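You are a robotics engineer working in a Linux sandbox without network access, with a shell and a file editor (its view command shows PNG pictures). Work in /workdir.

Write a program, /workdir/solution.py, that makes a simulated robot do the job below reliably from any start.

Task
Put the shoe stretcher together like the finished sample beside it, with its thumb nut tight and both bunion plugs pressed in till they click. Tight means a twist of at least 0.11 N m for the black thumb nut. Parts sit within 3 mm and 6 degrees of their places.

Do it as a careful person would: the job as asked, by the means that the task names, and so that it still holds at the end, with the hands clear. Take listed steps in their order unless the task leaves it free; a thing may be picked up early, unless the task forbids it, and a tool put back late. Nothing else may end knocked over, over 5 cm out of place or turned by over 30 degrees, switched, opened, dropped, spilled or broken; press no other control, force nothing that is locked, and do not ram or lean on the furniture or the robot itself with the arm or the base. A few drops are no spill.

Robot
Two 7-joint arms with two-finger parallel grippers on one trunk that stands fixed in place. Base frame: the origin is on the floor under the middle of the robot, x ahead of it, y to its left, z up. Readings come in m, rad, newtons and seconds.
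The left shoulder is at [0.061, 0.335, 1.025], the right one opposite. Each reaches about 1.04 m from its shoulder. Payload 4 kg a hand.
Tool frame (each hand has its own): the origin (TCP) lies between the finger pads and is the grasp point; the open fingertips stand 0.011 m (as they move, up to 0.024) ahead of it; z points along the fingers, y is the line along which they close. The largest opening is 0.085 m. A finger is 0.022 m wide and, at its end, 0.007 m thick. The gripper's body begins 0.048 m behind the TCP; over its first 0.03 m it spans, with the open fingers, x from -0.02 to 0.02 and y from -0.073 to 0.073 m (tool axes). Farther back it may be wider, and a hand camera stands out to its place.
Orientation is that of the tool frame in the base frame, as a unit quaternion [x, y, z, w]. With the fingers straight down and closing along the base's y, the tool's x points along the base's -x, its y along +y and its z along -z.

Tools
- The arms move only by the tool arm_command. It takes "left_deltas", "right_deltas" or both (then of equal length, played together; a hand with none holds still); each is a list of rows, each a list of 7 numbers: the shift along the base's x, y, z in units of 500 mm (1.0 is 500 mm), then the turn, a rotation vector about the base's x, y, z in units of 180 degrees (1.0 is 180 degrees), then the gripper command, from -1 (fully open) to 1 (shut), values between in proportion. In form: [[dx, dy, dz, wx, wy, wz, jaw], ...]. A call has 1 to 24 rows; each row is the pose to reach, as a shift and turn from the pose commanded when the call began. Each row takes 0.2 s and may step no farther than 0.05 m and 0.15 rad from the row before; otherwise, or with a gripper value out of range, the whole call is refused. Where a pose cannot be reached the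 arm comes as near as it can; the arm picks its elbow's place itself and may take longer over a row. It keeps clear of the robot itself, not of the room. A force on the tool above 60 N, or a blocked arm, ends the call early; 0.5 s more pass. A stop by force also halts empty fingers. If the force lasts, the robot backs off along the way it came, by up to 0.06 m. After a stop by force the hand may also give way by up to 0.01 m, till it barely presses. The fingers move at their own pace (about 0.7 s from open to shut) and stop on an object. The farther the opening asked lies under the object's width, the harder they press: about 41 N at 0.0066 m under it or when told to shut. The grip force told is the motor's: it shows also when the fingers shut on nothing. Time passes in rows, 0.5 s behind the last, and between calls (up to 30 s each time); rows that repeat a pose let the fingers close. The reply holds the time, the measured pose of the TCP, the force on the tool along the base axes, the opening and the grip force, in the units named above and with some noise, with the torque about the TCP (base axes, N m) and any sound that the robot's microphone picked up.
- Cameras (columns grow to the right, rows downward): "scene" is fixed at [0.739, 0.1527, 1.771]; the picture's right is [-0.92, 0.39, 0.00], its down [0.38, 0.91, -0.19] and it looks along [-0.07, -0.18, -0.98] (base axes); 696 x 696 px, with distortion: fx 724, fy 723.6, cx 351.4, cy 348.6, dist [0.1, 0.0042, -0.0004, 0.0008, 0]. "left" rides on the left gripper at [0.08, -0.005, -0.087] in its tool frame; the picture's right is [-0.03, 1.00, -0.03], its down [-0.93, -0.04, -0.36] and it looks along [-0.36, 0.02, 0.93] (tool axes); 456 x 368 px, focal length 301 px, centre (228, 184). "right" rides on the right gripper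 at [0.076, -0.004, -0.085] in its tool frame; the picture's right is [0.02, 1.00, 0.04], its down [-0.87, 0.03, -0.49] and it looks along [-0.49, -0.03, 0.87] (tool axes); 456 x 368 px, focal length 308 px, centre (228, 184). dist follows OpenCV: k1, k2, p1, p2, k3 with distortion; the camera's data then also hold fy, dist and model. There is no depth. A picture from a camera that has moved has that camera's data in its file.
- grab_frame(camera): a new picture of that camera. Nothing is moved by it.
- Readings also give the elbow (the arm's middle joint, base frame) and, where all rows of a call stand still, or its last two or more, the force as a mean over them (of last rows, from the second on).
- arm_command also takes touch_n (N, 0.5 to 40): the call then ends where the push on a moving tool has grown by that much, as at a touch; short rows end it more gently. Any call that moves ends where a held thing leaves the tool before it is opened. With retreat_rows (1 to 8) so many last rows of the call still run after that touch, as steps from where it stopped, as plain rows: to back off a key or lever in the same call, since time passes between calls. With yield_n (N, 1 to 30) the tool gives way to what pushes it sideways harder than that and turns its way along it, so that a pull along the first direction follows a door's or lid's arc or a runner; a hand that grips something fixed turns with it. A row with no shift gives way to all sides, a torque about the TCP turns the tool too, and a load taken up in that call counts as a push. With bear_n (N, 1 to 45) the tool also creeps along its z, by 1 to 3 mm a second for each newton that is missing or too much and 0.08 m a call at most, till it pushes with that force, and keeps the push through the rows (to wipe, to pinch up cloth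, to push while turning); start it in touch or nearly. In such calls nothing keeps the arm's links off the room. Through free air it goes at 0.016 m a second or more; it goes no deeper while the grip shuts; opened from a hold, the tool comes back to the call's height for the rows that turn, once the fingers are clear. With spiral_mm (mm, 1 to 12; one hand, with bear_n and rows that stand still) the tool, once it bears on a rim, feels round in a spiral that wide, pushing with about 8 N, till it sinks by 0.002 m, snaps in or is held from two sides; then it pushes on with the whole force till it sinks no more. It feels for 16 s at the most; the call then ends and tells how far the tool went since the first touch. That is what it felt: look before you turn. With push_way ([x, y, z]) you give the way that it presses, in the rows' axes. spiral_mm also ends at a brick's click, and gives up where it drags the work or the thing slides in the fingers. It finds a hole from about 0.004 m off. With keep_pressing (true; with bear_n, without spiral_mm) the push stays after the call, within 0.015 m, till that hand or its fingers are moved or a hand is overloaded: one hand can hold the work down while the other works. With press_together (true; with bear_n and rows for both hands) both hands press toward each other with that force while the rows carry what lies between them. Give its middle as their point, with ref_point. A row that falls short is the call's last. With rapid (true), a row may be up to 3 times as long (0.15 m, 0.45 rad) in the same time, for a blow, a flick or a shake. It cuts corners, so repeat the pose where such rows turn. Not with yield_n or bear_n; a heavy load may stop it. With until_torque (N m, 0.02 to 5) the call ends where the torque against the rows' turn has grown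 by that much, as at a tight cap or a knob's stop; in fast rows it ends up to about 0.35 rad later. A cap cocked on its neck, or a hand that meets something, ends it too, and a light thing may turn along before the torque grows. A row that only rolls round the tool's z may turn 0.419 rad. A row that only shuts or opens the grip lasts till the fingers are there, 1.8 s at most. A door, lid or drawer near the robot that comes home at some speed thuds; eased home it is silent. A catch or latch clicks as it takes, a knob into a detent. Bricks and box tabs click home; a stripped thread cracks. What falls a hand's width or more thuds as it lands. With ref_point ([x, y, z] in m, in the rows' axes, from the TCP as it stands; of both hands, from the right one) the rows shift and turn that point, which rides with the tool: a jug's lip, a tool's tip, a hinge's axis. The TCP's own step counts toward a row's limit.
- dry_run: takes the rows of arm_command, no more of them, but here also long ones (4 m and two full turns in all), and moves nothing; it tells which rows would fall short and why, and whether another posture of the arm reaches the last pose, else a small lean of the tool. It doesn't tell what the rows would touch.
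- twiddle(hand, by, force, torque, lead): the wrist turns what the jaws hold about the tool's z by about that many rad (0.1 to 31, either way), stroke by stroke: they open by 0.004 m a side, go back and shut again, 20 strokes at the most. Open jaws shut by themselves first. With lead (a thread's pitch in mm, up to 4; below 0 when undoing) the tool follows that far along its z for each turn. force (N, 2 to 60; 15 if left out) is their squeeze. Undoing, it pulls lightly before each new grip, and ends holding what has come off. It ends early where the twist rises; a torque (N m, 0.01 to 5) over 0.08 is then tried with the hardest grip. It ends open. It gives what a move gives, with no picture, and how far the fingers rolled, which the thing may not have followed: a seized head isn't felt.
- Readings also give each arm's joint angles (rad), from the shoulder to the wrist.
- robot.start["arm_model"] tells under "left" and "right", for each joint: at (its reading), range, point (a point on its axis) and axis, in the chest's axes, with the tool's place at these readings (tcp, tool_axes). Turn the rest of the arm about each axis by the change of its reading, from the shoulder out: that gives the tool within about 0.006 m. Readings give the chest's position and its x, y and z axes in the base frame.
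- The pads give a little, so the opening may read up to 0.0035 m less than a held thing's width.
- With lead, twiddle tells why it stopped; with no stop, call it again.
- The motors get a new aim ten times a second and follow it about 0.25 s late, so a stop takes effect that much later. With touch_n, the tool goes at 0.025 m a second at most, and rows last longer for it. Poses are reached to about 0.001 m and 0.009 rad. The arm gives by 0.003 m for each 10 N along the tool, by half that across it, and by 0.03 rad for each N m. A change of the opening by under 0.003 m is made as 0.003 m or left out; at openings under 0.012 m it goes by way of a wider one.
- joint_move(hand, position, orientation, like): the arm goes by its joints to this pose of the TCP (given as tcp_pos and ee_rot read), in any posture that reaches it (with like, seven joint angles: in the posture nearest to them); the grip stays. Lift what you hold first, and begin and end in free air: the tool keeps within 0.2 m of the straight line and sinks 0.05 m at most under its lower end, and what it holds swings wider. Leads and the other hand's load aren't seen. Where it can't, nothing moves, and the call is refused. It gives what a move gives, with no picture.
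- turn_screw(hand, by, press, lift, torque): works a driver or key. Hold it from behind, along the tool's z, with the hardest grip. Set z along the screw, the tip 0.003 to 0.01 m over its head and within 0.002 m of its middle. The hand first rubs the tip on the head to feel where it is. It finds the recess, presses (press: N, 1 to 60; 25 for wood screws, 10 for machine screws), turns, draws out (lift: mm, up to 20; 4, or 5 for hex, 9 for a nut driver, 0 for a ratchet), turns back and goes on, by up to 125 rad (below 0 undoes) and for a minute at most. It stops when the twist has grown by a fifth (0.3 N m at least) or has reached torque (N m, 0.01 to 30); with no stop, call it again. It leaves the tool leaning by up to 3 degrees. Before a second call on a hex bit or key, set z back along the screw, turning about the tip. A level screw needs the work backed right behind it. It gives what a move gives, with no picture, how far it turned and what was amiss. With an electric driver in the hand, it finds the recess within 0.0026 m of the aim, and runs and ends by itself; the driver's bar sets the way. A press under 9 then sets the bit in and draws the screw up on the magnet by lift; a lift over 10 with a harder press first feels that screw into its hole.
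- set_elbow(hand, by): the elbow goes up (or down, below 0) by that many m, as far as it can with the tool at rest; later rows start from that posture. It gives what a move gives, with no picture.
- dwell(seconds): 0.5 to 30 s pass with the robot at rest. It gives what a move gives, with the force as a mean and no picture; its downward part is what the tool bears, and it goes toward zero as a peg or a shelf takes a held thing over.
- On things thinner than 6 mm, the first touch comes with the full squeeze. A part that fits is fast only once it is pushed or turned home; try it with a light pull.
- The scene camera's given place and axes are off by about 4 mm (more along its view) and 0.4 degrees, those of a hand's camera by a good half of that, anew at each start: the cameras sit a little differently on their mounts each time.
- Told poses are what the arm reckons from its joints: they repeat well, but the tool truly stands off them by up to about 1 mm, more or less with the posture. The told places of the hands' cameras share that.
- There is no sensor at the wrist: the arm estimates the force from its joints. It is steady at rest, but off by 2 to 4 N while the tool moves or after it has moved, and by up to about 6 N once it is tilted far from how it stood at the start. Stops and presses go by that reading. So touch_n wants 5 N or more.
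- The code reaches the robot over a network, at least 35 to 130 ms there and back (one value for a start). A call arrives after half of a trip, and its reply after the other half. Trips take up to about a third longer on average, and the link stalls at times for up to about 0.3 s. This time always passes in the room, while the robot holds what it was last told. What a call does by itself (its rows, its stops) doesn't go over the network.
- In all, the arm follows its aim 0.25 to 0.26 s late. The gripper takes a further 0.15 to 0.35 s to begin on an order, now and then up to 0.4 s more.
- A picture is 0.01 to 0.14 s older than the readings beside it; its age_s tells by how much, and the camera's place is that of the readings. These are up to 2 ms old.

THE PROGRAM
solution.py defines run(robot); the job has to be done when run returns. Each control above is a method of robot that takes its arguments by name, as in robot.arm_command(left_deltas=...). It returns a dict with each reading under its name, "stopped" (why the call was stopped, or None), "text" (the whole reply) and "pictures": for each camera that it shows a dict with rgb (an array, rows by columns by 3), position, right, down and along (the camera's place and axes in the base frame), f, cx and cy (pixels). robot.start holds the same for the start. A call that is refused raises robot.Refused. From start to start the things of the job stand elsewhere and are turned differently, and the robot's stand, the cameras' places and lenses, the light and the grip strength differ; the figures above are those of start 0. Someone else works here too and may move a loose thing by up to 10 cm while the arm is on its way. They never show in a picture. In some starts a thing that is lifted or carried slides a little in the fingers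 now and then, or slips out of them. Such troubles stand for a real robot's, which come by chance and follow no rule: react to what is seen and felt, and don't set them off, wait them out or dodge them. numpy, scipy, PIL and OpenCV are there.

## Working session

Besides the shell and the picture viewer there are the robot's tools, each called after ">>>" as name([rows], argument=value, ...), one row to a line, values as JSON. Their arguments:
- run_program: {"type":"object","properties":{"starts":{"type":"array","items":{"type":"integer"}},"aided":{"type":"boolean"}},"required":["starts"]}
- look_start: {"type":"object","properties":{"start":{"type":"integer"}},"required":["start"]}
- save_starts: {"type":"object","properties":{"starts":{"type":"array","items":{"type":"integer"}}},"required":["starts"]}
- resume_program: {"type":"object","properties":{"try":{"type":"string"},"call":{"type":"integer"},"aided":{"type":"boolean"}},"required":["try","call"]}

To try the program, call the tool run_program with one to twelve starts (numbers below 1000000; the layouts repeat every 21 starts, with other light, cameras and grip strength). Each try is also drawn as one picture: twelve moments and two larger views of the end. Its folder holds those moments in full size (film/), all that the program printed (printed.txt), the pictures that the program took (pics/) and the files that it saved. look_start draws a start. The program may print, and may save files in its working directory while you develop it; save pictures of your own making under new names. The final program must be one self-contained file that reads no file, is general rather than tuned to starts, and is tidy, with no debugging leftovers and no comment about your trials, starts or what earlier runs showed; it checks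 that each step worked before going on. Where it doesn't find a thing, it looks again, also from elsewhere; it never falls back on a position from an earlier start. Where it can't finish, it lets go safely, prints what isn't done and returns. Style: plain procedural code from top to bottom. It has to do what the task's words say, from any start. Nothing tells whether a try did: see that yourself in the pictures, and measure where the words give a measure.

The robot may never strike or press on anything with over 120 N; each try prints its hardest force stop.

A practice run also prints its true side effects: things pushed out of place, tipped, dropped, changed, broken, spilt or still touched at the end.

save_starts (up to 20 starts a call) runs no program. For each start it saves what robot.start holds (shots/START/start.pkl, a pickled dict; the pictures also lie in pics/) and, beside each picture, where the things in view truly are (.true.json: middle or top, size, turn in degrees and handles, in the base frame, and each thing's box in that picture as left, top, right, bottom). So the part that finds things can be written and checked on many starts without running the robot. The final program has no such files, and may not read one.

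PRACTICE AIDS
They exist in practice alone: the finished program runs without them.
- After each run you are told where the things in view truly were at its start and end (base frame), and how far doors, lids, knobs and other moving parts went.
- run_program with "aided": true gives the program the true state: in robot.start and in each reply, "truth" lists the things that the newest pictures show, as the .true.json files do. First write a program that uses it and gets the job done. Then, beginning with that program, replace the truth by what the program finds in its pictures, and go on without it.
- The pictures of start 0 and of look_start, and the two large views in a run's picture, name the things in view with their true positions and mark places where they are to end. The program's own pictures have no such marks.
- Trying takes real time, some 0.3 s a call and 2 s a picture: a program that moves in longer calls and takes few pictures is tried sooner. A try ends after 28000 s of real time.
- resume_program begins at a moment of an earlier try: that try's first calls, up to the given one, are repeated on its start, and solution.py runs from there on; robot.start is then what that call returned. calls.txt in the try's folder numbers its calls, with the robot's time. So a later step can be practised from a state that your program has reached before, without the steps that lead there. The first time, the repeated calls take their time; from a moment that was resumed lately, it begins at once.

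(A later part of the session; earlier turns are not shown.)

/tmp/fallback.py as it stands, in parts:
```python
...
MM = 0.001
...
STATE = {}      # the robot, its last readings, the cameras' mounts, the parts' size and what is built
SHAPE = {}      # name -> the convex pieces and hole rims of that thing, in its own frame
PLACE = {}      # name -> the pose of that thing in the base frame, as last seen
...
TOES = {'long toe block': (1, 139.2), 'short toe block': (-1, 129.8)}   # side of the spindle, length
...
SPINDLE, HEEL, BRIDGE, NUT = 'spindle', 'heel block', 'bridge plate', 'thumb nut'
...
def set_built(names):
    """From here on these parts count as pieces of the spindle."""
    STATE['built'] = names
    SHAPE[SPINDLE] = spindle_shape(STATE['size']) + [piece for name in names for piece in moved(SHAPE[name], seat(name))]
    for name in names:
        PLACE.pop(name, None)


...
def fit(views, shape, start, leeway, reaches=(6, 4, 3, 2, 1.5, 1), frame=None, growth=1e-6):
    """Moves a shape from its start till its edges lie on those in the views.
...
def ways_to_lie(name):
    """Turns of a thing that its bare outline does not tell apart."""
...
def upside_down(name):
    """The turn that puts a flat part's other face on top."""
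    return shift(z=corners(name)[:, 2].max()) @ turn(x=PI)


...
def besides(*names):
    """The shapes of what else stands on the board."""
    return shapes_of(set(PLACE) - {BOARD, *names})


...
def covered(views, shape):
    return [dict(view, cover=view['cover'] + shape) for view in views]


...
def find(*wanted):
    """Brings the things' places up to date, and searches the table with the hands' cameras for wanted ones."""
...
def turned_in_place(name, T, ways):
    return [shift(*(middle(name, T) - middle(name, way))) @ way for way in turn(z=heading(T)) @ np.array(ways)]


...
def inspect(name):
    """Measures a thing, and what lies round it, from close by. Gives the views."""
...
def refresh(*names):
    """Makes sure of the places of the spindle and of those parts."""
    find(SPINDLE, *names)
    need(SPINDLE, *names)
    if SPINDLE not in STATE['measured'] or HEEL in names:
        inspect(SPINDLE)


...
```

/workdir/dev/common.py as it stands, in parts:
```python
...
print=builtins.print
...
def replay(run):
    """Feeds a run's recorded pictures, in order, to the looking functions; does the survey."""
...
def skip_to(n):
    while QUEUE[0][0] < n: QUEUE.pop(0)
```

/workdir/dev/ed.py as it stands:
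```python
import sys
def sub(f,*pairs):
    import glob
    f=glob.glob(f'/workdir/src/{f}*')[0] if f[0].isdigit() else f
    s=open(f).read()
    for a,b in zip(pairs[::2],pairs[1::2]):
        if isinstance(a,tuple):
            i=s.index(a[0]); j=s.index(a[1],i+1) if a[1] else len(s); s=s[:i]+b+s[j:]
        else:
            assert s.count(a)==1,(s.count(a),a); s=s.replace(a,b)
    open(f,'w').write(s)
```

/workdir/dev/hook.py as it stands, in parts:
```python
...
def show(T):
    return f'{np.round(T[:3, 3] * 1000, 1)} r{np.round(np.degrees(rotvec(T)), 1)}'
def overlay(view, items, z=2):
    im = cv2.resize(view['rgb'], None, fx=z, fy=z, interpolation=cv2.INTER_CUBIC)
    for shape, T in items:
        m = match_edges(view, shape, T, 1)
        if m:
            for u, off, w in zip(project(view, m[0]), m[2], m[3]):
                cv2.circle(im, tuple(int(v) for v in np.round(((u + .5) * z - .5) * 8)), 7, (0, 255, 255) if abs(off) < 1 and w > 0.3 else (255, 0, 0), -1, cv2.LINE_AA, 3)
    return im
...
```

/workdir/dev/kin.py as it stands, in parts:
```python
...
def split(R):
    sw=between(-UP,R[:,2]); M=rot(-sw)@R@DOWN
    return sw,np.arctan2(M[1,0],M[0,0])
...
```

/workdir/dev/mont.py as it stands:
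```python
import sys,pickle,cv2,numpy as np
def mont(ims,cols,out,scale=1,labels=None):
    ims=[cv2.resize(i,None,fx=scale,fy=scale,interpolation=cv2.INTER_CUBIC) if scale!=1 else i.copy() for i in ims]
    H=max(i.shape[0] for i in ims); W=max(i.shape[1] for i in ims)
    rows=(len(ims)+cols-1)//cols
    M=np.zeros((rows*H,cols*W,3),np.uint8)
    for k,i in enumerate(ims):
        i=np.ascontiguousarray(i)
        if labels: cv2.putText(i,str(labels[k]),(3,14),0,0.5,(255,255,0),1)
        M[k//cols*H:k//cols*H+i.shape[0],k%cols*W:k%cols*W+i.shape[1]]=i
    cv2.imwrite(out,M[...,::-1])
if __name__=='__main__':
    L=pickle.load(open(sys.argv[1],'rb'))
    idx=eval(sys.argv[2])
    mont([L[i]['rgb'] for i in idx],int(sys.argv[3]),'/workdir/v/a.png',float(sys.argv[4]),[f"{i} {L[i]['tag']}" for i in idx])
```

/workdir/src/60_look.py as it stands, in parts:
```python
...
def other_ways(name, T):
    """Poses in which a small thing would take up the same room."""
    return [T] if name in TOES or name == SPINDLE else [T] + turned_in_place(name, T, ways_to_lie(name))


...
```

```bash
cd /workdir && cat src/50_plan.py
```

```text
# ---------------------------------------------------------------- keeping clear of things

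RELIEF_CORNER, RELIEF_CELLS = np.array([0.3, -0.75]), (1500, 800)     # a cell is a millimetre wide
BERTH = 8 * MM


def make_relief(without=()):
    """Two maps of the heights on the table: a close one for the fingers, one with a berth for all else."""
    unknown = 0 if SAMPLE in PLACE else 0.08
    heights = np.full(RELIEF_CELLS, ground(np.zeros(3)) + unknown, np.float32)
    # Other things may stand behind the board, and at those ends of the table that have not been seen bare.
    beyond = [solid(prism(np.add(rounded(700, 100, 1), (0, 360)), 0, 100), 1)]
    beyond += [solid(prism(np.add(rounded(100, 150, 1), (560 * end, 150)), 0, 200), 1) for end in {1, -1} - STATE['bare ends']]
    for piece in shapes_of(set(PLACE) - set(without)) + moved(beyond, PLACE[BOARD]):
        if 'planes' in piece:
            cells = (piece['v'][:, :2] - RELIEF_CORNER) / MM
            low, high = np.maximum(cells.min(0).astype(int), 0), np.maximum(cells.max(0).astype(int) + 2, 0)
            window = heights[low[1]:high[1], low[0]:high[0]]
            if window.size:
                under = np.zeros(window.shape, np.float32)
                paint(under, cells - low)
                rows, columns = np.nonzero(under)
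                roof = piece['planes'][piece['planes'][:, 2] > 0.3]
                tops = -(((np.c_[columns, rows] + low) * MM + RELIEF_CORNER) @ roof[:, :2].T + roof[:, 3]) / roof[:, 2]
                window[rows, columns] = np.maximum(window[rows, columns], tops.min(1))
    return np.array([cv2.dilate(heights, np.ones((3, 3))), cv2.dilate(heights, np.ones((15, 15))) + BERTH])


def heights_under(relief, layer, points):
    cells = np.clip((points[..., 1::-1] - RELIEF_CORNER[::-1]) / MM + 0.5, 0, np.subtract(RELIEF_CELLS, 1)).astype(int)
    return relief[layer, cells[..., 0], cells[..., 1]]


def fill(boxes, gap):
    """Points that fill boxes, which are given in mm by their ranges in x, y and z."""
    return MM * np.array([point for box in boxes for point in itertools.product(
        *(np.linspace(low, high, int(abs(high - low) / gap) + 2) for low, high in box))])


@functools.lru_cache(None)
def hand_points(width, opening):
    """Points of a hand that shuts from an opening onto a width (mm), and the map that each one goes by."""
    tip, half = tip_lead(width * MM) / MM, opening / 2
    pad = [((-x, x), (width / 2, half + 6.6), (tip - back, tip - front))
           for x, back, front in ((11, 37, 4.5), (9.5, 2, 1.4), (6.3, 1, 0))]
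    finger = fill(pad + [((-7.5, 7.5), (half + 10, half + 13.5), (tip - 44, tip - 6))], 4)
    wide = half / 4 + 65
    body = fill([((-14, 14), (-half - 30, half + 30), (tip - 60, tip - 48)), ((-20, 20), (-wide, wide), (-85, -60)),
                 ((-38, 38), (-38, 38), (-340, -90)), ((-57, 100), (-28, 28), (-120, -83)),
                 ((-40, 75), (-55, 55), (-160, -138))], 15)
    return np.vstack([finger, finger * [1, -1, 1], body]), np.repeat([0, 1], [2 * len(finger), len(body)])


def bulk(name):
    """Points all over a thing."""
    v = corners(name)
    points, hull = fill([zip(v.min(0) / MM, v.max(0) / MM)], 10), ConvexHull(v).equations
    return np.vstack([v, points[np.max(points @ hull[:, :3].T + hull[:, 3], 1) < MM]])


def safe_levels(hand, poses, relief, opening=0.0):
    """For each pose, the height from which the hand, also opened that far, and its load are well clear of everything."""
    width = float(reading(hand, 'gripper_width'))
    points = hand_points(round(width / MM), round(max(width, opening) / MM))[0]
    if hand in HELD:
        points = np.vstack([points, put(HELD[hand][1], bulk(HELD[hand][0]))])
    return np.array([T[2, 3] + 6 * MM + np.max(heights_under(relief, 1, put(T, points)) - put(T, points)[:, 2]) for T in poses])


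def travel(hand, goal):
    """Goes to the goal, or as near over it as is safe. A load is carried low; an empty hand passes over everything."""
    now, relief = tool(hand), make_relief()
    goal = shift(z=max(safe_levels(hand, [goal], relief)[0] - goal[2, 3], 0)) @ goal
    path = [now] + line_to(hand, goal, 0.02 if hand in HELD else 0.035, 4)
    levels = maximum_filter1d(safe_levels(hand, path, relief), 13)[::4]
    if (hand not in HELD or SPINDLE not in PLACE) and norm((goal - now)[:2, 3]) > 0.1:
        levels = np.maximum(levels, PLACE[BOARD][2, 3] + 0.11)
    rows = np.arange(len(levels))
    levels = np.max(levels - 0.012 * np.abs(rows - rows[:, None]), 1)
    path = [shift(z=max(level - T[2, 3], 0)) @ T for T, level in zip(path[::4], levels)]
    if apart(path[0], now) > 2 * MM:
        move(hand, path[0], 0.02)
    follow(hand, path[1:])
    if apart(path[-1], goal) > 2 * MM:
        move(hand, goal, 0.012)


# ---------------------------------------------------------------- choosing grasps

def pinch(point, yaw, pitch, width, cost, roll=0.0):
    """A grasp from above whose pads reach down to that point (mm)."""
    T = shift(*np.multiply(point, STATE['size'] * MM)) @ shift(z=(4.9 + width / 2 * abs(roll)) * MM) @ turn(z=yaw) @ DOWN
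    width *= STATE['size'] * MM
    T = T @ turn(y=pitch) @ turn(x=roll) @ shift(6 * MM * np.sign(pitch), 0, 4.9 * MM - tip_lead(width))
    return dict(T=T, width=width + abs(roll) * 0.012, cost=cost + abs(pitch) + 8 * abs(roll), square=roll == 0)


def plug_grasps():
    """Grasps of a plug's head from all round."""
    size = STATE['size'] * MM
    # The tool's pitch from the dome, and how far the head's middle is from the pad's middle line and from its tip (mm).
    holds = [(0, 0, 3.5), (0.4, 3, 3), (2.35, 0, 3.5), (-2.35, 0, 3.5), (2.35, -4, 6), (2.35, 4, 6), (-2.35, -4, 6), (-2.35, 4, 6)]
    for lean, offset, side in itertools.product((0.42, 0.34, 0.26, 0, -0.35), (6, 4, 2, 0, -6), (1, -1)):
        depth = 4.87 + (7.75 * size / MM - 5.8 - 6.1 * abs(np.sin(lean)) - offset * np.sin(lean)) / np.cos(lean)
        holds += [(side * (PI / 2 - lean), side * offset, depth)] * int(depth > 2.9)
    grasps = []
    for pitch, offset, depth in holds:
        T = shift(z=4.5 * size) @ DOWN @ turn(y=pitch) @ shift(offset * MM, 0, depth * MM - tip_lead(15 * size))
        grasps.append(dict(T=T, width=15.5 * size, cost=1 - 0.15 * depth, square=True))
    return grasps


def turning_grasps(centre, widths, yaws):
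    """Slanting grasps from four sides, with which a block can be turned from one face onto another."""
    grasps = [(k, pinch((0, 0, -7), yaw, 0.8, widths[k % 2], 1)) for k, yaw in itertools.product(range(4), yaws)]
    return [dict(grasp, T=shift(*np.multiply(centre, STATE['size'] * MM)) @ turn(x=k * PI / 2) @ grasp['T']) for k, grasp in grasps]


def edge_grasps(width):
    """Slanting grasps with which a flat part that stands on its edge can be laid flat."""
    return [pinch((5 * pitch, 0, 1.5), 0, pitch, width, 1.5) for pitch in (0.8, -0.8)]


def rod_grasps():
    """Grasps of the spindle's round rod that keep the hand off the rest of the work."""
    grasps, points = [], hand_points(12, 20)[0]
    for x, roll, yaw, pitch in itertools.product((-48, -70, -124, -171), (0, 0.3, -0.3, 0.6, -0.6), (0, PI), (0, 0.4, -0.4)):
        grasp = pinch((0, 0, -9.5), yaw, pitch, 7, 2 * abs(roll) + abs(x + 60) / 100)
        grasp['T'] = shift(*np.multiply((x, 0, KNOB[2]), STATE['size'] * MM)) @ turn(x=roll) @ grasp['T']
        low = np.insert(put(grasp['T'], points[points[:, 2] > -0.09]), 3, 1, 1)
        if all((low @ piece['planes'].T).max(1).min() > MM for piece in SHAPE[SPINDLE] if 'planes' in piece):
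            grasps.append(grasp)
    return grasps


def rough_grasps(name):
    """Grasps from above that take a thing just as it lies."""
    grasps, T = [], PLACE[name]
    holds = [(0, 0), (6, 0), (-6, 0), (0, 0.6), (0, -0.6), (0, -1)]
    for yaw, (offset, pitch) in itertools.product(heading(T) + np.arange(24) * PI / 12, holds):
        frame = inv(T) @ shift(*middle(name, T)) @ turn(z=yaw) @ DOWN @ turn(y=pitch)
        across = put(inv(frame), corners(name))[:, 1]
        width = np.ptp(across)
        if width < (0.05 if name in TOES else 0.066):
            grasps.append(dict(T=frame @ shift(offset * MM, across.min() + width / 2, (6 - 3 * abs(pitch)) * MM - tip_lead(width)),
                               width=width, cost=abs(offset) / 6 + 3 * abs(pitch) + 100 * width, square=False))
    return grasps


def grasps_of(name):
    """Ways to take a thing: the tool's pose in its frame, its width there, a cost, and whether the hold is square."""
    halves, pitches, each = (0, PI), (0, 0.3, -0.3, 0.55, -0.55), itertools.product
    if name in TOES:
        return [pinch((x, 10 * TOES[name][0], z), yaw, pitch, 37, abs(x + 8) / 25 + z / 40, roll)
                for (x, z), yaw, pitch, roll in each(((-8, 6), (-8, 15), (-28, 8), (10, 5), (6, 11)), halves, pitches,
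                                                     (0, 0.25, -0.25, 0.45, -0.45)) if z + 37 * abs(roll) < toe_top(x) - 7
                ] + turning_grasps((-46, 6 * TOES[name][0], 18), (34.5, 40), (0,))
    if name == HEEL:
        return [pinch(point, yaw + across, pitch, width, cost + 4 * pitch ** 2) for (point, across, width, cost), yaw, pitch in
                each((((8, 0, 25), 0, 51.5, 0), ((0, 0, 33), PI / 2, 47.6, 0.6)), halves, pitches)
                ] + turning_grasps((4, 0, 28), (51.5, 49.6), halves)
    if name == BRIDGE:
        return [pinch((0, 0, 1.5), yaw + across, pitch, width, cost) for (across, width, cost), yaw, pitch in
                each(((PI / 2, 24.4, 0), (0, 44, 0.3)), halves, pitches + (0.8, -0.8))] + edge_grasps(44)
    if name == NUT:
        return [pinch((0, 0, z), 0, pitch, 24.7, z / 5) for z, pitch in each((2, 5), pitches + (0.8, -0.8))] + edge_grasps(24.7)
    return rod_grasps() if name == SPINDLE else plug_grasps()


def grasp_costs(hand, poses, grasps, relief=None, spare=4 * MM):
    """What each grasp (columns) costs with the thing at each pose (rows); endless where the hand cannot go.

    With a relief, the hand must be clear of it with that much opening to spare.
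    """
    tools = np.reshape(poses, (-1, 1, 4, 4)) @ np.reshape([grasp['T'] for grasp in grasps], (-1, 4, 4))
    costs = strain(hand, tools) + [grasp['cost'] for grasp in grasps] + np.where(tools[..., 2, 2] > -0.2, np.inf, 0)
    if relief is not None:
        for row, column in np.argwhere(np.isfinite(costs)):
            width = grasps[column]['width']
            points, layers = hand_points(round(width / MM), round((width + spare) / MM))
            points = put(tools[row, column], points)
            if np.any(points[:, 2] < heights_under(relief, layers, points) + 0.3 * MM):
                costs[row, column] = np.inf
    return costs


def symmetries(name):
    count = 24 if name in PLUGS + (NUT,) else 2 if name == BRIDGE else 1
    return np.array([turn(z=a) for a in np.arange(count) * 2 * PI / count])


def upside_down(name):
    """The turn that puts a flat part's other face on top."""
    return shift(z=corners(name)[:, 2].max()) @ turn(x=PI)


def setbacks(poses, grasps):
    """How often the fingers have come down in vain about where they would for each grasp (columns) and pose (rows)."""
    tools = poses[:, None] @ np.reshape([grasp['T'] for grasp in grasps], (-1, 4, 4))
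    return sum((norm((tools - T) @ [0, 0, 0.02, 1], axis=-1) < 5 * MM) & (np.abs(tools[..., 1] @ T[:, 1]) > 0.95)
               for T in STATE['failed grasps'])


def ways_to_take(hand, name, grasps):
    """Those of the grasps that are open to the hand where the thing lies, each with its pose and the opening to come with."""
    T, relief = PLACE[name], make_relief([name])
    hover = put(T, SHAPE[name][0]['v'])[:, 2].min() - heights_under(relief, 0, middle(name, T))
    relief += hover if abs(hover) < 4 * MM else 0
    poses, ways = T @ symmetries(name), {}
    if name in (BRIDGE, NUT) and tilt(T) > 1:
        poses = np.vstack([poses, poses @ upside_down(name)])
    roomy, failed = np.array([cv2.dilate(relief[0], np.ones((7, 7))), relief[1]]), setbacks(poses, grasps)
    # The opening to spare, its cost, and after how many setbacks it is given up.
    openings = (7 * MM, 1.2, 3), (12 * MM, 0.4, 2), (18 * MM, 0, 1)
    for (spare, extra, patience), (heights, risk) in itertools.product(openings, ((roomy, 0), (relief, 1))):
        costs = grasp_costs(hand, poses, grasps, heights, spare + 2 * MM) + extra + risk
        costs += np.where(failed < patience, 2 * failed, np.inf)
        for k, cost in enumerate(costs.min(0)):
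            if cost < ways.get(k, {'cost': np.inf})['cost']:
                ways[k] = dict(grasps[k], pose=poses[costs[:, k].argmin()], opening=grasps[k]['width'] + spare, cost=cost)
    return list(ways.values())


def seats(name):
    """The poses on the spindle in which a part may be let go."""
    return shift(z=LET_GO[name] * MM) @ seat(name) @ symmetries(name)


def best_carry(ways, poses, relief, spare=4 * MM):
    """The cheapest (hand, grasp, pose) that brings a thing to one of the poses, or None."""
    best, least = None, np.inf
    for hand, grasps in ways.items():
        costs = grasp_costs(hand, poses, grasps, relief, spare)
        if costs.min(initial=np.inf) < least:
            row, column = np.unravel_index(costs.argmin(), costs.shape)
            best, least = (hand, grasps[column], poses[row]), costs.min()
    return best


def least_costs(ways, poses):
    """For each pose of a thing, the cost of the cheapest of these grasps, by the arms' reach alone."""
    return np.min([grasp_costs(hand, poses, grasps).min(1, initial=np.inf) for hand, grasps in ways.items()], 0)


def square(grasps):
    return [grasp for grasp in grasps if grasp['square']]


def ways_to_seat(hand, name):
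    """The grasps with which the hand could put the part on the spindle."""
    grasps = square(grasps_of(name))
    costs = grasp_costs(hand, PLACE[SPINDLE] @ seats(name), grasps, make_relief([name])).min(0)
    return [dict(grasp, cost=cost) for grasp, cost in zip(grasps, costs) if np.isfinite(cost)]


def footprint(points, margin):
    """Points that cover the ground under these, and a margin round it."""
    hull = ConvexHull(points[:, :2]).equations
    cover = grid(0.3, 0.3, 6 * MM).reshape(-1, 3)
    return cover[np.max(cover[:, :2] @ hull[:, :2].T + hull[:, 2], 1) < margin]


def on_board(points, border):
    return np.all(np.abs(put(inv(PLACE[BOARD]), points))[:, :2] < corners(BOARD).max(0)[:2] - border)


def is_free(points, relief):
    return heights_under(relief, 1, points).max() < PLACE[BOARD][2, 3] + BERTH + 2 * MM


def gap(points, others):
    """How far two sets of points lie apart, as seen from above."""
    return norm(np.reshape(points, (-1, 1, 3))[..., :2] - np.reshape(others, (-1, 3))[:, :2], axis=2).min(initial=np.inf)


def taken_up_by(name):
    return put(PLACE[name], bulk(name))


def loose_parts():
    return [part for part in SEAT if part in PLACE and not over_seat(part)]


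def usual_face(name):
    return turn(y=PI / 2 if name in PLUGS else 0)


def off_the_ground(ways, poses):
    """Those of the grasps that keep the hand above z = 0 with the thing at one of the poses."""
    def lowest(grasp):
        points = hand_points(round(grasp['width'] / MM), round(grasp['width'] / MM) + 4)[0]
        return max(put(T @ grasp['T'], points)[:, 2].min() for T in poses)
    return {hand: [grasp for grasp in grasps if lowest(grasp) > 0.3 * MM] for hand, grasps in ways.items()}


def useful(name, ways, face):
    """Those of the grasps that can take the part from that face, or lay it on it."""
    return off_the_ground(ways, resting(name, face) @ symmetries(name)[::12])


def righting_steps(name):
    """The faces over which a tumbled block is turned upright, the last step first, each with the face that comes next."""
    if name == HEEL:
        return [(turn(y=PI / 2), turn()), (turn(x=PI / 2), turn(y=PI / 2)), (turn(x=-PI / 2), turn(y=PI / 2))]
    return [(turn(y=-PI / 2), turn())] if name in TOES else []


def plan_stopover(name, face, near, ways, onward=None, room=()):
    """(hand, grasp, pose) that lays a part, turned so, on a free spot of the board where an onward grasp can take it.

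    The spot is well clear of the points in room.
    """
    lying = resting(name, face)
    relief, under = make_relief([name]), footprint(put(lying, corners(name)), 10 * MM)
    spots = np.array([PLACE[BOARD] @ shift(*point) for point in grid(0.33, 0.13, 0.025).reshape(-1, 3)])
    spots = spots[[gap(T[:3, 3], room) > 0.04 + norm(under, axis=1).max() for T in spots]]
    spots = (spots[:, None] @ [turn(z=a) for a in np.arange(12) * PI / 6]).reshape(-1, 4, 4)
    border, rolls = 0.025 if name in PLUGS else 0, symmetries(name)[::12]
    poses = [T @ lying @ roll for T in spots if on_board(put(T, under), border) and is_free(put(T, under), relief) for roll in rolls]
    costs = least_costs(off_the_ground(ways, shift(z=2 * MM) @ lying @ rolls), poses) + [4 * apart(T, near) for T in poses]
    if onward:
        costs += least_costs(off_the_ground(onward, lying @ rolls), poses).reshape(-1, len(rolls)).min(1).repeat(len(rolls))
    for k in np.argsort(costs)[:min(np.isfinite(costs).sum(), 600)]:
        carry = best_carry(ways, [shift(z=2 * MM) @ poses[k]], relief)
        if carry and (not onward or best_carry(onward, poses[k] @ rolls, relief, 24 * MM)):
            return carry[:2] + (poses[k],)
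    return None


def plan_carry(name):
    """The next carry (hand, grasp, pose) that brings a loose part nearer to its seat, or None, and whether it ends there."""
    now, onward = PLACE[name], {hand: ways_to_seat(hand, name) for hand in SIDE}
    ways = {hand: ways_to_take(hand, name, grasps_of(name)) for hand in SIDE}
    direct = best_carry({hand: square(ways[hand]) for hand in SIDE}, PLACE[SPINDLE] @ seats(name), make_relief([name]))
    if direct:
        return direct, True
    usual, any_way = usual_face(name), dict.fromkeys(SIDE, square(grasps_of(name)))
    carry = plan_stopover(name, usual, now, ways, onward)
    if abs(tilt(now) - tilt(usual)) > 0.3:
        carry = carry or plan_stopover(name, usual, now, ways, any_way)
        for face, next_face in righting_steps(name):
            carry = carry or plan_stopover(name, face, now, ways, useful(name, any_way, next_face))
    if not carry:
        ways = {hand: ways_to_take(hand, name, rough_grasps(name)) for hand in SIDE}
        for further in (onward, useful(name, any_way, usual), any_way):
            carry = carry or plan_stopover(name, now, now, ways, further)
    return carry, False


def plan_clearing(name, room):
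    """(hand, grasp, pose) that takes a loose part away from those points, or None."""
    now, onward = PLACE[name], dict.fromkeys(SIDE, square(grasps_of(name)))
    ways = {hand: ways_to_take(hand, name, grasps_of(name) + rough_grasps(name)) for hand in SIDE}
    return plan_stopover(name, usual_face(name), now, ways, onward, room) or plan_stopover(name, now, now, ways, onward, room)


def upright_grasps(point, width, lean=0.0):
    """Poses of a hand that stands straight over a point of the spindle, or leans that far, with its fingertips there."""
    return [pinch(np.subtract(point, 6 * np.sign(pitch) * (turn(z=yaw) @ DOWN)[:3, 0]), yaw, pitch, width, 2 * abs(np.sign(pitch)))
            for yaw, pitch in itertools.product(np.arange(12) * PI / 6, {0, lean, -lean})]


def knob_grasps():
    """Poses of a hand that stands round the knob and leans away from the nut."""
    width = 38.2 * STATE['size'] * MM
    knob = shift(*np.multiply(KNOB, STATE['size'] * MM))
    return [dict(T=knob @ turn(x=roll) @ turn(y=-lean) @ turn(z=yaw) @ DOWN @ shift(z=8 * MM - tip_lead(width)),
                 width=width, cost=4 * abs(roll) + 2 * abs(lean - 0.5))
            for roll, lean, yaw in itertools.product((0, 0.2, -0.2), (0.3, 0.5, 0.7), (0, PI))]


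def nut_and_knob_hands():
    return ('right', 'left') if PLACE[SPINDLE][1, 0] < 0 else ('left', 'right')


def plan_cage():
    """(hand, grasp, pose) with which the knob is held while the nut is turned."""
    return best_carry({nut_and_knob_hands()[1]: knob_grasps()}, [PLACE[SPINDLE]], make_relief([SPINDLE]), 0.014)


def reach_costs(name, poses, relief):
    """For each pose of the spindle, how hard it is to reach that part's seat; endless where the seat is not over bare board."""
    level = [grasp for grasp in square(grasps_of(name)) if grasp['T'][2, 2] < -0.8]
    if name in PLUGS:
        costs = least_costs(dict.fromkeys(SIDE, upright_grasps(SEAT[name] + 30 * UP, 0)), poses)
    elif name == NUT:
        hand, helper = nut_and_knob_hands()
        costs = least_costs({hand: upright_grasps(SEAT[NUT] + 15 * UP, 25)}, poses) + least_costs({helper: knob_grasps()}, poses)
    else:
        costs = least_costs(dict.fromkeys(SIDE, level), poses @ seat(name))
    under = footprint(corners(name), 4 * MM)
    bare = [on_board(home[None, :3, 3], 6 * MM) and heights_under(relief, 0, put(home, under)).max() < home[2, 3] + 3 * MM
            for home in poses @ seat(name)]
    return np.where(bare, costs, np.inf)


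def workable(name):
    """Whether that part can be put on, pressed home or tightened with the spindle where it lies."""
    if not np.isfinite(reach_costs(name, PLACE[SPINDLE][None], make_relief([name, SPINDLE]))[0]) or name == NUT and not plan_cage():
        return False
    if name in STATE['built']:
        return True
    return any(useful(name, {hand: ways_to_seat(hand, name) for hand in SIDE}, usual_face(name)).values())


def places_for_spindle(name, ways, relief, final):
    """Ways to shift the spindle and swing it about its knob, each as a row of poses, the most promising for that part first."""
    pivot, steps = shift(KNOB[0] * STATE['size'] * MM), np.arange(-11, 12)
    offsets = 2.2 * MM * steps * np.abs(steps)
    moves = np.array(list(itertools.product(offsets[3:-3], offsets, (0, 0.1, -0.1, 0.2, -0.2, 0.33, -0.33, 0.5, -0.5))))
    poses = np.array([shift(x, y) @ PLACE[SPINDLE] @ pivot @ turn(z=a) @ inv(pivot) for x, y, a in moves])
    costs = least_costs(ways, poses) + norm(moves * [4, 4, 1], axis=1)
    costs += reach_costs(name, poses, relief) if final else 8 * np.abs((poses + poses @ pivot)[:, 1, 3])
    costs += np.where(norm(poses[:, :3, 3] - PLACE[SPINDLE][:3, 3], axis=1) < 0.015, np.inf, 0)
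    costs += sum(np.minimum(reach_costs(part, poses, relief), 3) for part in SEAT if part not in STATE['built'])
    finished, outline = footprint(corners(SAMPLE), 7 * MM)[::3], ConvexHull(corners(SAMPLE)[:, :2]).equations
    costs += [8 * np.mean(np.abs(heights_under(relief, 1, put(T, finished)) - BERTH - PLACE[BOARD][2, 3]) > 3 * MM) for T in poses]
    for part in loose_parts():
        points = inv(poses) @ PLACE[part] @ np.insert(corners(part)[::5], 3, 1, 1).T
        gaps = (outline @ points[:, [0, 1, 3]]).max(1).min(1)
        costs += 6 * np.exp(-gaps / 0.02) if part == name else 1.5 * np.exp(-np.maximum(gaps, 0) / 0.02)
    now = PLACE[SPINDLE] @ pivot
    for k in np.argsort(costs)[:np.isfinite(costs).sum()]:
        if on_board((poses[k] @ pivot)[None, :3, 3], 5 * MM) or not moves[k, :2].any():
            yield costs[k], [shift(x, y) @ now @ turn(z=a) @ inv(pivot) for x, y, a in np.linspace(0, 1, 21)[:, None] * moves[k]]


def plan_slide(name, final=True):
    """(hand, grasp, poses) that get the spindle to where that part, and if possible all the rest, can be worked on.

    It is slid through these poses. Only a bare spindle that is hemmed in is lifted; then there is a single pose.
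    A move that is not final only gets it more room, nearer to the middle between the arms.
    """
    now, relief = PLACE[SPINDLE], make_relief([SPINDLE])
    ways = {hand: ways_to_take(hand, SPINDLE, grasps_of(SPINDLE)) for hand in SIDE}
    body = np.vstack([np.linspace(a, b, int(norm(b - a) / (5 * MM)) + 1, endpoint=False)
                      for piece in SHAPE[SPINDLE] for a, b in zip(piece['a'], piece['b'])])
    lift, worth_sliding = None, np.inf
    for cost, stages in places_for_spindle(name, ways, relief, final):
        if cost > worth_sliding:
            break
        overlap = [np.max(heights_under(relief, 0, put(T, body)) - put(T, body)[:, 2]) for T in stages]
        plan = None
        if max(overlap) < max(overlap[0], 3 * MM) + MM:
            for hand, grasps in ways.items():
                worst = grasp_costs(hand, stages[::2], grasps, relief).max(0)
                plan = (hand, grasps[worst.argmin()], stages) if np.isfinite(worst).any() else plan
        carry = not (plan or lift or STATE['built']) and overlap[-1] < 3 * MM and best_carry(ways, stages[-1:], relief)
        PLACE[SPINDLE] = stages[-1]
        works = (plan or carry) and (not final or workable(name))
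        PLACE[SPINDLE] = now
        if works and plan:
            return plan
        if works:
            lift, worth_sliding = carry[:2] + (stages[-1:],), cost + 3
    return lift


def room_for_slide(name):
    """The points that the spindle would pass over on such a move, if no loose part were in its way."""
    loose = {part: PLACE.pop(part) for part in loose_parts()}
    plan = plan_slide(name) or plan_slide(name, final=False)
    PLACE.update(loose)
    return [put(T, corners(SAMPLE)[::10]) for T in plan[2][::2]] if plan else []
```

```bash
cd /workdir && cat dev/m.py; cat dev/hook.py | head -80; python3 - <<'E'
exec(open('dev/common.py').read())
run='058_start770008'
L=[l.split() for l in open(f'runs/{run}/calls.txt')]
grabs=[(int(l[0]),float(l[1])) for l in L if l[3]=='grab_frame']
files=sorted((int(f.split('/')[-1].split('_')[0]),f.split('_')[-1][:-4]) for f in glob.glob(f'runs/{run}/pics/*.png'))
files=[f for f in files if f[0]]
print([(f,g) for f,g in zip(files,grabs) if 380<g[1]<700])
E
```

```text
import sys,cv2,glob,os
sys.path.insert(0,os.path.dirname(__file__))
from mont import mont
fs=[f for a in sys.argv[3:] for f in sorted(glob.glob(a))]
mont([cv2.imread(f)[...,::-1] for f in fs],int(sys.argv[1]),'/workdir/v/a.png',float(sys.argv[2]),[os.path.basename(f)[:-4] for f in fs])

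# ================= dev hooks
import pickle, time, os
np.set_printoptions(precision=4, suppress=True, linewidth=220)
DEV = dict(n=0, truth={}, log=[], calls=0)
import builtins
def print(*a, **k):
    with open('dev.txt', 'a') as f: builtins.print(*a, file=f)
TRUTH_OFF = {'long toe block': ('long toe block', shift(5.0e-3, -9.95e-3)), 'short toe block': ('short toe block', shift(9.27e-3, 9.97e-3)),
             'spindle': ('stretcher spindle', shift(61.7e-3)), 'heel block': ('heel block', shift()), 'bridge plate': ('brass bridge plate', shift()),
             'thumb nut': ('black thumb nut', shift())}
def truth_pose(name, truth, k=0):
    if 'plug' in name:
        t = [t for t in truth if 'plug' in t['name']][k]
        return shift(*t['centre']) @ turn(z=np.radians(t['yaw'])) @ turn(x=np.radians(t['tilt'])) @ shift(z=-3.1e-3)
    n, off = TRUTH_OFF[name]
    t = [t for t in truth if t['name'] == n][0]
    return shift(*t['centre'][:2], t['foot_top_z'][0]) @ turn(z=np.radians(t['yaw'])) @ off
def show(T):
    return f'{np.round(T[:3, 3] * 1000, 1)} r{np.round(np.degrees(rotvec(T)), 1)}'
def overlay(view, items, z=2):
    im = cv2.resize(view['rgb'], None, fx=z, fy=z, interpolation=cv2.INTER_CUBIC)
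    for shape, T in items:
        m = match_edges(view, shape, T, 1)
        if m:
            for u, off, w in zip(project(view, m[0]), m[2], m[3]):
                cv2.circle(im, tuple(int(v) for v in np.round(((u + .5) * z - .5) * 8)), 7, (0, 255, 255) if abs(off) < 1 and w > 0.3 else (255, 0, 0), -1, cv2.LINE_AA, 3)
    return im
def dump(view, items, tag):
    DEV['n'] += 1
    cv2.imwrite(f'o{DEV["n"]:03d}_{tag.replace(" ", "_")}.jpg', overlay(view, items)[..., ::-1])
_call = call
def call(control, **a):
    r = _call(control, **a)
    DEV['calls'] += 1
    if r.get('truth'): DEV['truth'] = r['truth']
    opts = {k: v for k, v in a.items() if 'deltas' not in k}
    if control != 'grab_frame' and (opts or r['stopped'] or 'sound' in r['text'] or 'heard' in r['text']):
        h = a.get('hand') or [k for k in a if 'deltas' in k][0][:-7] if control != 'dwell' else 'right'
        extra = [l for l in r['text'].split('\n') if not l.startswith(('left', 'right', 'chest', 'clock'))]
        print(f'   #{DEV["calls"]} t={r.get("clock")} {control} {opts} {h} {show(tool(h))} F{reading(h, "ft_force")} M{reading(h, "ft_torque")} w{reading(h, "gripper_width")}', [e[:260] for e in extra])
    return r
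[((272, 'left'), (240, 383.5)), ((275, 'left'), (243, 386.1)), ((278, 'left'), (246, 388.6)), ((282, 'left'), (249, 397.3)), ((285, 'left'), (252, 399.7)), ((288, 'left'), (255, 401.9)), ((301, 'left'), (267, 419.0)), ((306, 'scene'), (272, 429.6)), ((309, 'right'), (275, 436.1)), ((312, 'right'), (278, 438.8)), ((315, 'right'), (281, 441.3)), ((321, 'left'), (286, 457.3)), ((324, 'left'), (289, 459.9)), ((327, 'left'), (292, 462.3)), ((331, 'left'), (295, 487.7)), ((335, 'left'), (299, 491.0)), ((352, 'scene'), (315, 521.0)), ((355, 'right'), (318, 526.0)), ((358, 'right'), (321, 528.6)), ((361, 'right'), (324, 531.0)), ((366, 'left'), (329, 546.7)), ((370, 'left'), (332, 549.5)), ((373, 'left'), (335, 551.9)), ((380, 'right'), (342, 569.6)), ((384, 'right'), (346, 573.1)), ((388, 'right'), (350, 576.4)), ((410, 'scene'), (370, 618.4)), ((414, 'right'), (374, 625.1)), ((417, 'right'), (377, 627.7)), ((420, 'right'), (380, 630.1)), ((423, 'right'), (383, 638.7)), ((426, 'right'), (386, 641.4)), ((429, 'right'), (389, 643.9)), ((434, 'right'), (393, 654.3)), ((437, 'right'), (396, 656.9)), ((440, 'right'), (399, 659.2)), ((452, 'right'), (411, 676.5)), ((455, 'right'), (414, 681.5)), ((458, 'right'), (417, 683.9)), ((463, 'right'), (421, 688.7)), ((470, 'right'), (428, 696.4)), ((473, 'right'), (431, 699.1))]
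```

>>> save_starts(starts=[770008])

```text
shots/770008: start.pkl, pics/000_scene.true.json, pics/000_right.true.json, pics/000_left.true.json
```

```bash
cd /workdir && P=runs/058_start770008/pics; python3 dev/m.py 4 0.8 $P/315_* $P/327_* $P/335_* $P/361_* $P/373_* $P/380_* $P/388_* $P/420_* $P/429_* $P/440_* $P/452_* $P/463_*
```

```text
Traceback (most recent call last):
  File "/workdir/dev/m.py", line 5, in <module>
    mont([cv2.imread(f)[...,::-1] for f in fs],int(sys.argv[1]),'/workdir/v/a.png',float(sys.argv[2]),[os.path.basename(f)[:-4] for f in fs])
          ~~~~~~~~~~~~~^^^^^^^^^^
TypeError: 'NoneType' object is not subscriptable
```

View /workdir/v/a.png

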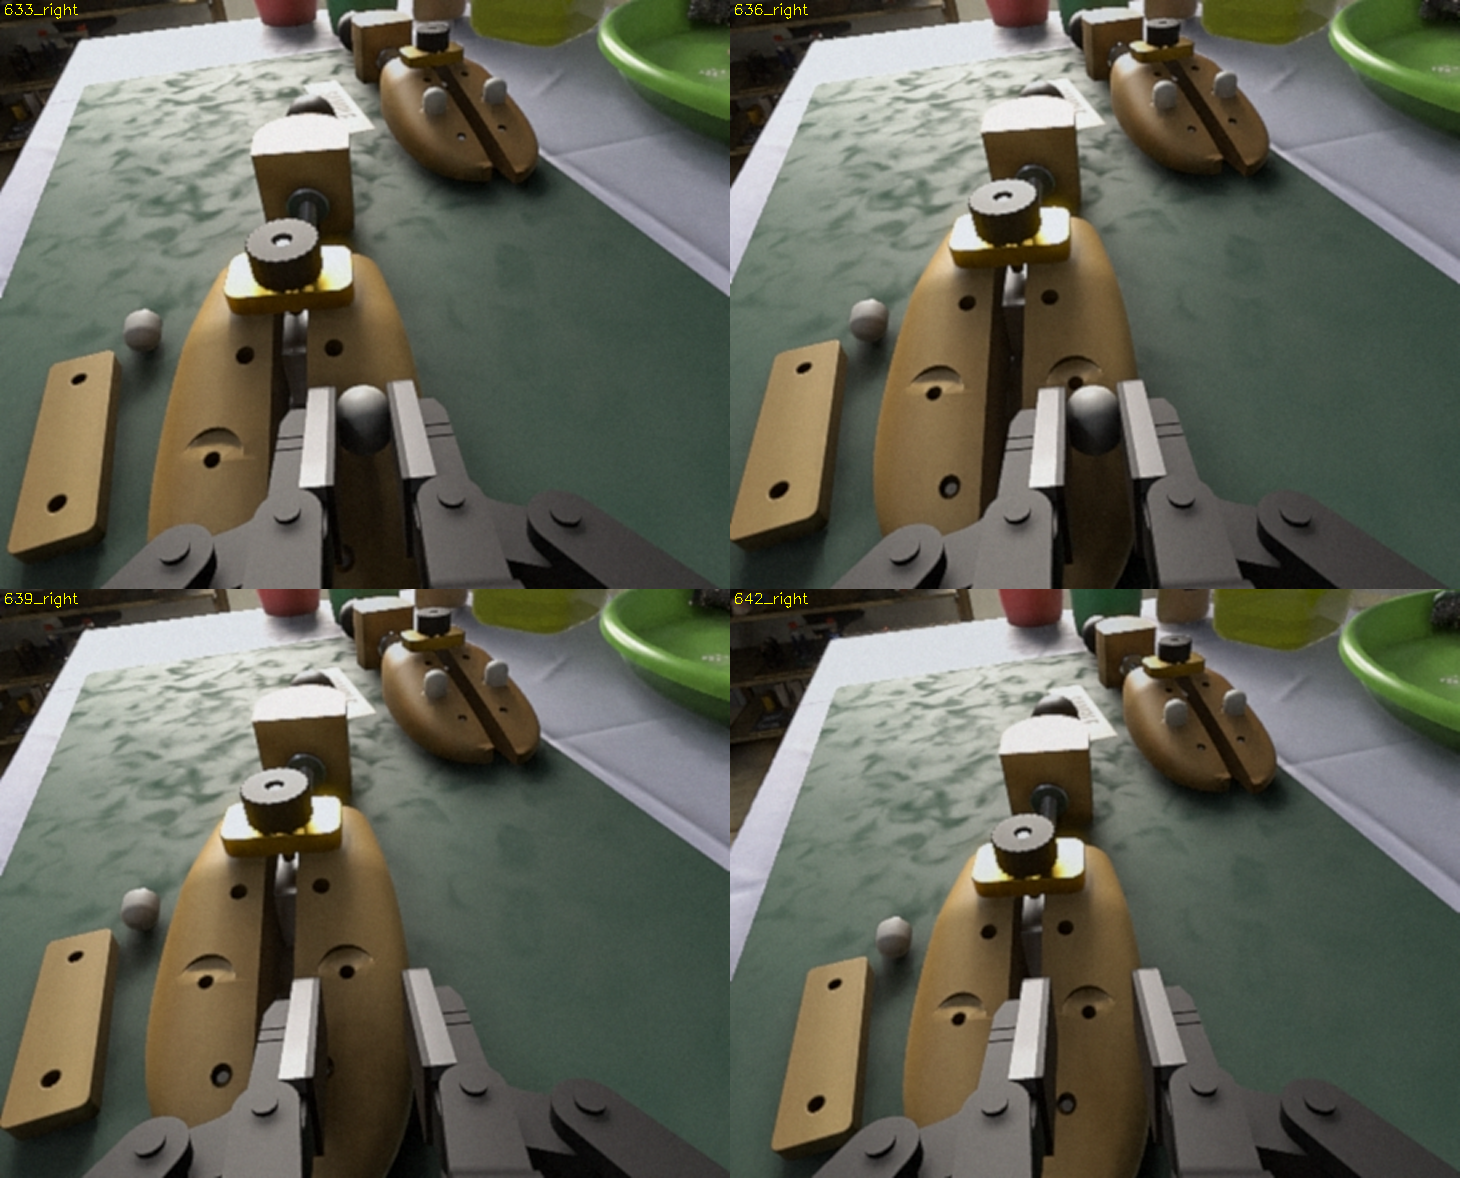

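```bash
cd /workdir && cat > dev/pm.sh <<'E'
#!/bin/bash
# pm.sh RUN cols scale n...
P=runs/$1/pics; c=$2; s=$3; shift 3; F=""
for n in "$@"; do F="$F $P/$(printf %03d $n)_*.png"; done
python3 dev/m.py $c $s $F
E
chmod +x dev/pm.sh; dev/pm.sh 058_start770008 4 0.8 315 327 335 361 373 380 388 420 429 440 452 463
```

```text
(no output)
```

View /workdir/v/a.png

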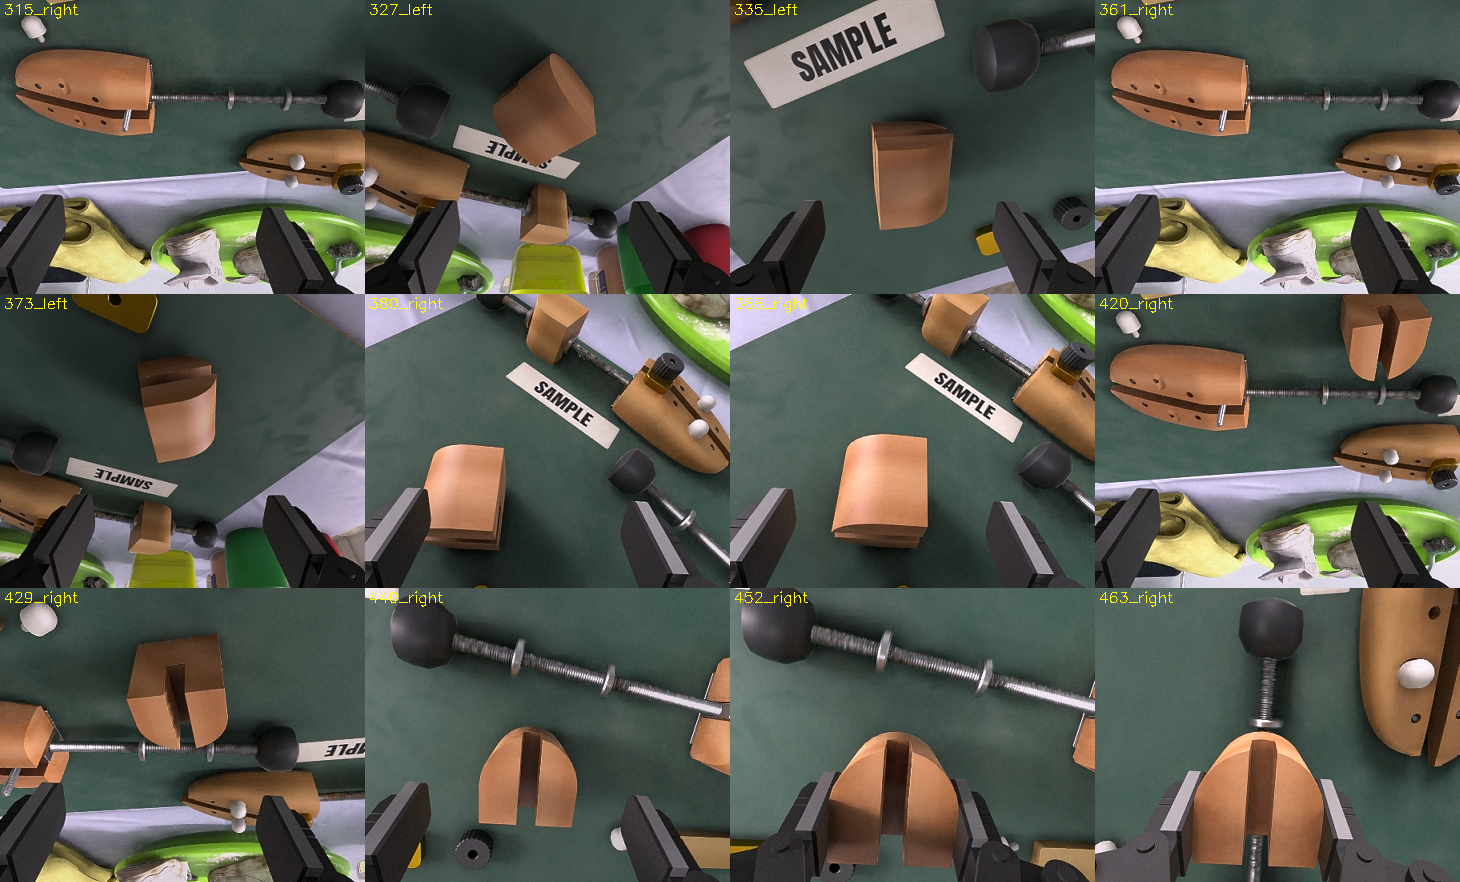

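```bash
cd /workdir && python3 - <<'E'
exec(open('dev/ed.py').read())
sub('60','''    """Poses in which a small thing would take up the same room."""
    return [T] if name in TOES or name == SPINDLE else [T] + turned_in_place(name, T, ways_to_lie(name))
''','''    """Poses in which a small thing would take up the same room. Only its slot tells which way up the heel is."""
    if name in TOES or name == SPINDLE:
        return [T]
    return [T] + turned_in_place(name, T, ways_to_lie(name)) + [T @ upside_down(name)] * (name == HEEL)
''')
E
cat > /tmp/t1.py <<'E'
exec(open('dev/common.py').read())
run='058_start770008'
replay(run)
set_built(list(TOES))
for first in (306,352,410):
    skip_to(first)
    if first>306: STATE['tumbled'].add(HEEL); PLACE.pop(HEEL,None)
    refresh(HEEL)
    print(LAST, show(PLACE[HEEL]))
    views=inspect(HEEL)
    T=PLACE[HEEL]
    print(LAST, show(T), 'z axis', T[:3,2].round(2))
    for S in (T, T@upside_down(HEEL)):
        print('   ', np.round(fit(covered(views,besides(HEEL)), SHAPE[HEEL], S, [5*MM]*3+[.15]*3,(8, 5, 3, 2, 1.5, 1, 1))[1:],2))
E
python3 /tmp/t1.py
```

```text
Traceback (most recent call last):
  File "/tmp/t1.py", line 8, in <module>
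    refresh(HEEL)
    ~~~~~~~^^^^^^
  File "<string>", line 1931, in refresh
  File "<string>", line 1425, in find
  File "<string>", line 44, in <lambda>
  File "<string>", line 42, in nxt
AssertionError: (352, 'scene')
```

```bash
cd /workdir && cat > /tmp/t1.py <<'E'
exec(open('dev/common.py').read())
run='058_start770008'
replay(run)
set_built(list(TOES))
print({k:show(v) for k,v in PLACE.items()})
for first,close in ((306,321),(352,366),(410,423)):
    skip_to(first)
    if first>306: STATE['tumbled'].add(HEEL); PLACE.pop(HEEL,None)
    find()
    print(LAST, list(PLACE))
    skip_to(close)
    views=inspect(HEEL)
    T=PLACE[HEEL]
    print(LAST, show(T), 'z axis', T[:3,2].round(2))
    for S in (T, T@upside_down(HEEL)):
        print('   ', np.round(fit(covered(views,besides(HEEL)), SHAPE[HEEL], S, [5*MM]*3+[.15]*3,(8, 5, 3, 2, 1.5, 1, 1))[1:],2))
E
python3 /tmp/t1.py
```

```text
{'board': '[753.1 -62.8 726.1] r[ -0.    0.  -95.3]', 'spindle': '[ 730.  -142.1  726.1] r[   0.    -0.  -105.6]', 'sample': '[884.8  67.4 726.1] r[  0.   -0.  -95.4]', 'label': '[830.5 134.2 726.1] r[ -0.   -0.  -95.3]', 'heel block': '[697.7 200.  726.1] r[ 0.  -0.  43.8]', 'holder': '[ 633.  -133.7  726.1] r[ -0.    0.  -95.4]', 'bridge plate': '[645.4  93.9 726.1] r[-0.  0. -4.]', 'thumb nut': '[710.9  52.2 726.1] r[ -0.   -0.  -95.6]', 'first plug': '[654.5 -73.1 733.7] r[-74.5  65.7  74.5]', 'second plug': '[ 660.1 -190.4  733.7] r[-125.7    3.4  125.7]'}
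306 ['board', 'spindle', 'sample', 'label', 'holder', 'bridge plate', 'first plug', 'second plug', 'thumb nut']Traceback (most recent call last):
  File "/tmp/t1.py", line 12, in <module>
    views=inspect(HEEL)
  File "<string>", line 1476, in inspect
KeyError: 'heel block'
```

```bash
cd /workdir; grep -n "upside_down" src/60_look.py; sed -i 's/    if first>306: STATE/    STATE/' /tmp/t1.py && python3 /tmp/t1.py
```

```text
187:    return [T] + turned_in_place(name, T, ways_to_lie(name)) + [T @ upside_down(name)] * (name == HEEL)
237:        T = T @ upside_down(name)
{'board': '[753.1 -62.8 726.1] r[ -0.    0.  -95.3]', 'spindle': '[ 730.  -142.1  726.1] r[   0.    -0.  -105.6]', 'sample': '[884.8  67.4 726.1] r[  0.   -0.  -95.4]', 'label': '[830.5 134.2 726.1] r[ -0.   -0.  -95.3]', 'heel block': '[697.7 200.  726.1] r[ 0.  -0.  43.8]', 'holder': '[ 633.  -133.7  726.1] r[ -0.    0.  -95.4]', 'bridge plate': '[645.4  93.9 726.1] r[-0.  0. -4.]', 'thumb nut': '[710.9  52.2 726.1] r[ -0.   -0.  -95.6]', 'first plug': '[654.5 -73.1 733.7] r[-74.5  65.7  74.5]', 'second plug': '[ 660.1 -190.4  733.7] r[-125.7    3.4  125.7]'}
306 ['board', 'spindle', 'sample', 'label', 'holder', 'bridge plate', 'first plug', 'second plug', 'heel block', 'thumb nut']
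327 [724.3 141.  751.1] r[85.9 41.  56.8] z axis [ 0.88 -0.47 -0.  ]
    [  0.83   1.   494.39]
    [  0.92   1.   453.39]
352 ['board', 'spindle', 'sample', 'label', 'holder', 'bridge plate', 'first plug', 'second plug', 'thumb nut', 'heel block']
373 [666.3 139.5 751.3] r[-85.6  42.3 -57.7] z axis [ 0.9   0.45 -0.  ]
    [  0.89   1.   698.58]
    [  0.9    1.   449.99]
410 ['board', 'spindle', 'sample', 'label', 'holder', 'bridge plate', 'first plug', 'second plug', 'thumb nut', 'heel block']
429 [703.5  -3.  775.2] r[  8.4 179.6  -0.1] z axis [ 0. -0. -1.]
    [  0.88   1.   877.49]
    [  0.83   1.   535.3 ]
```

```bash
cd /workdir && cat >> /tmp/t1.py <<'E'
    if first==306:
        ims=[overlay(v,[(SHAPE[HEEL],S)])[50:450,200:750] for S in (T,T@upside_down(HEEL)) for v in views]
        mont(ims,3,'/workdir/v/a.png',0.9)
        break
E
python3 /tmp/t1.py >/dev/null
```

```text
(no output)
```

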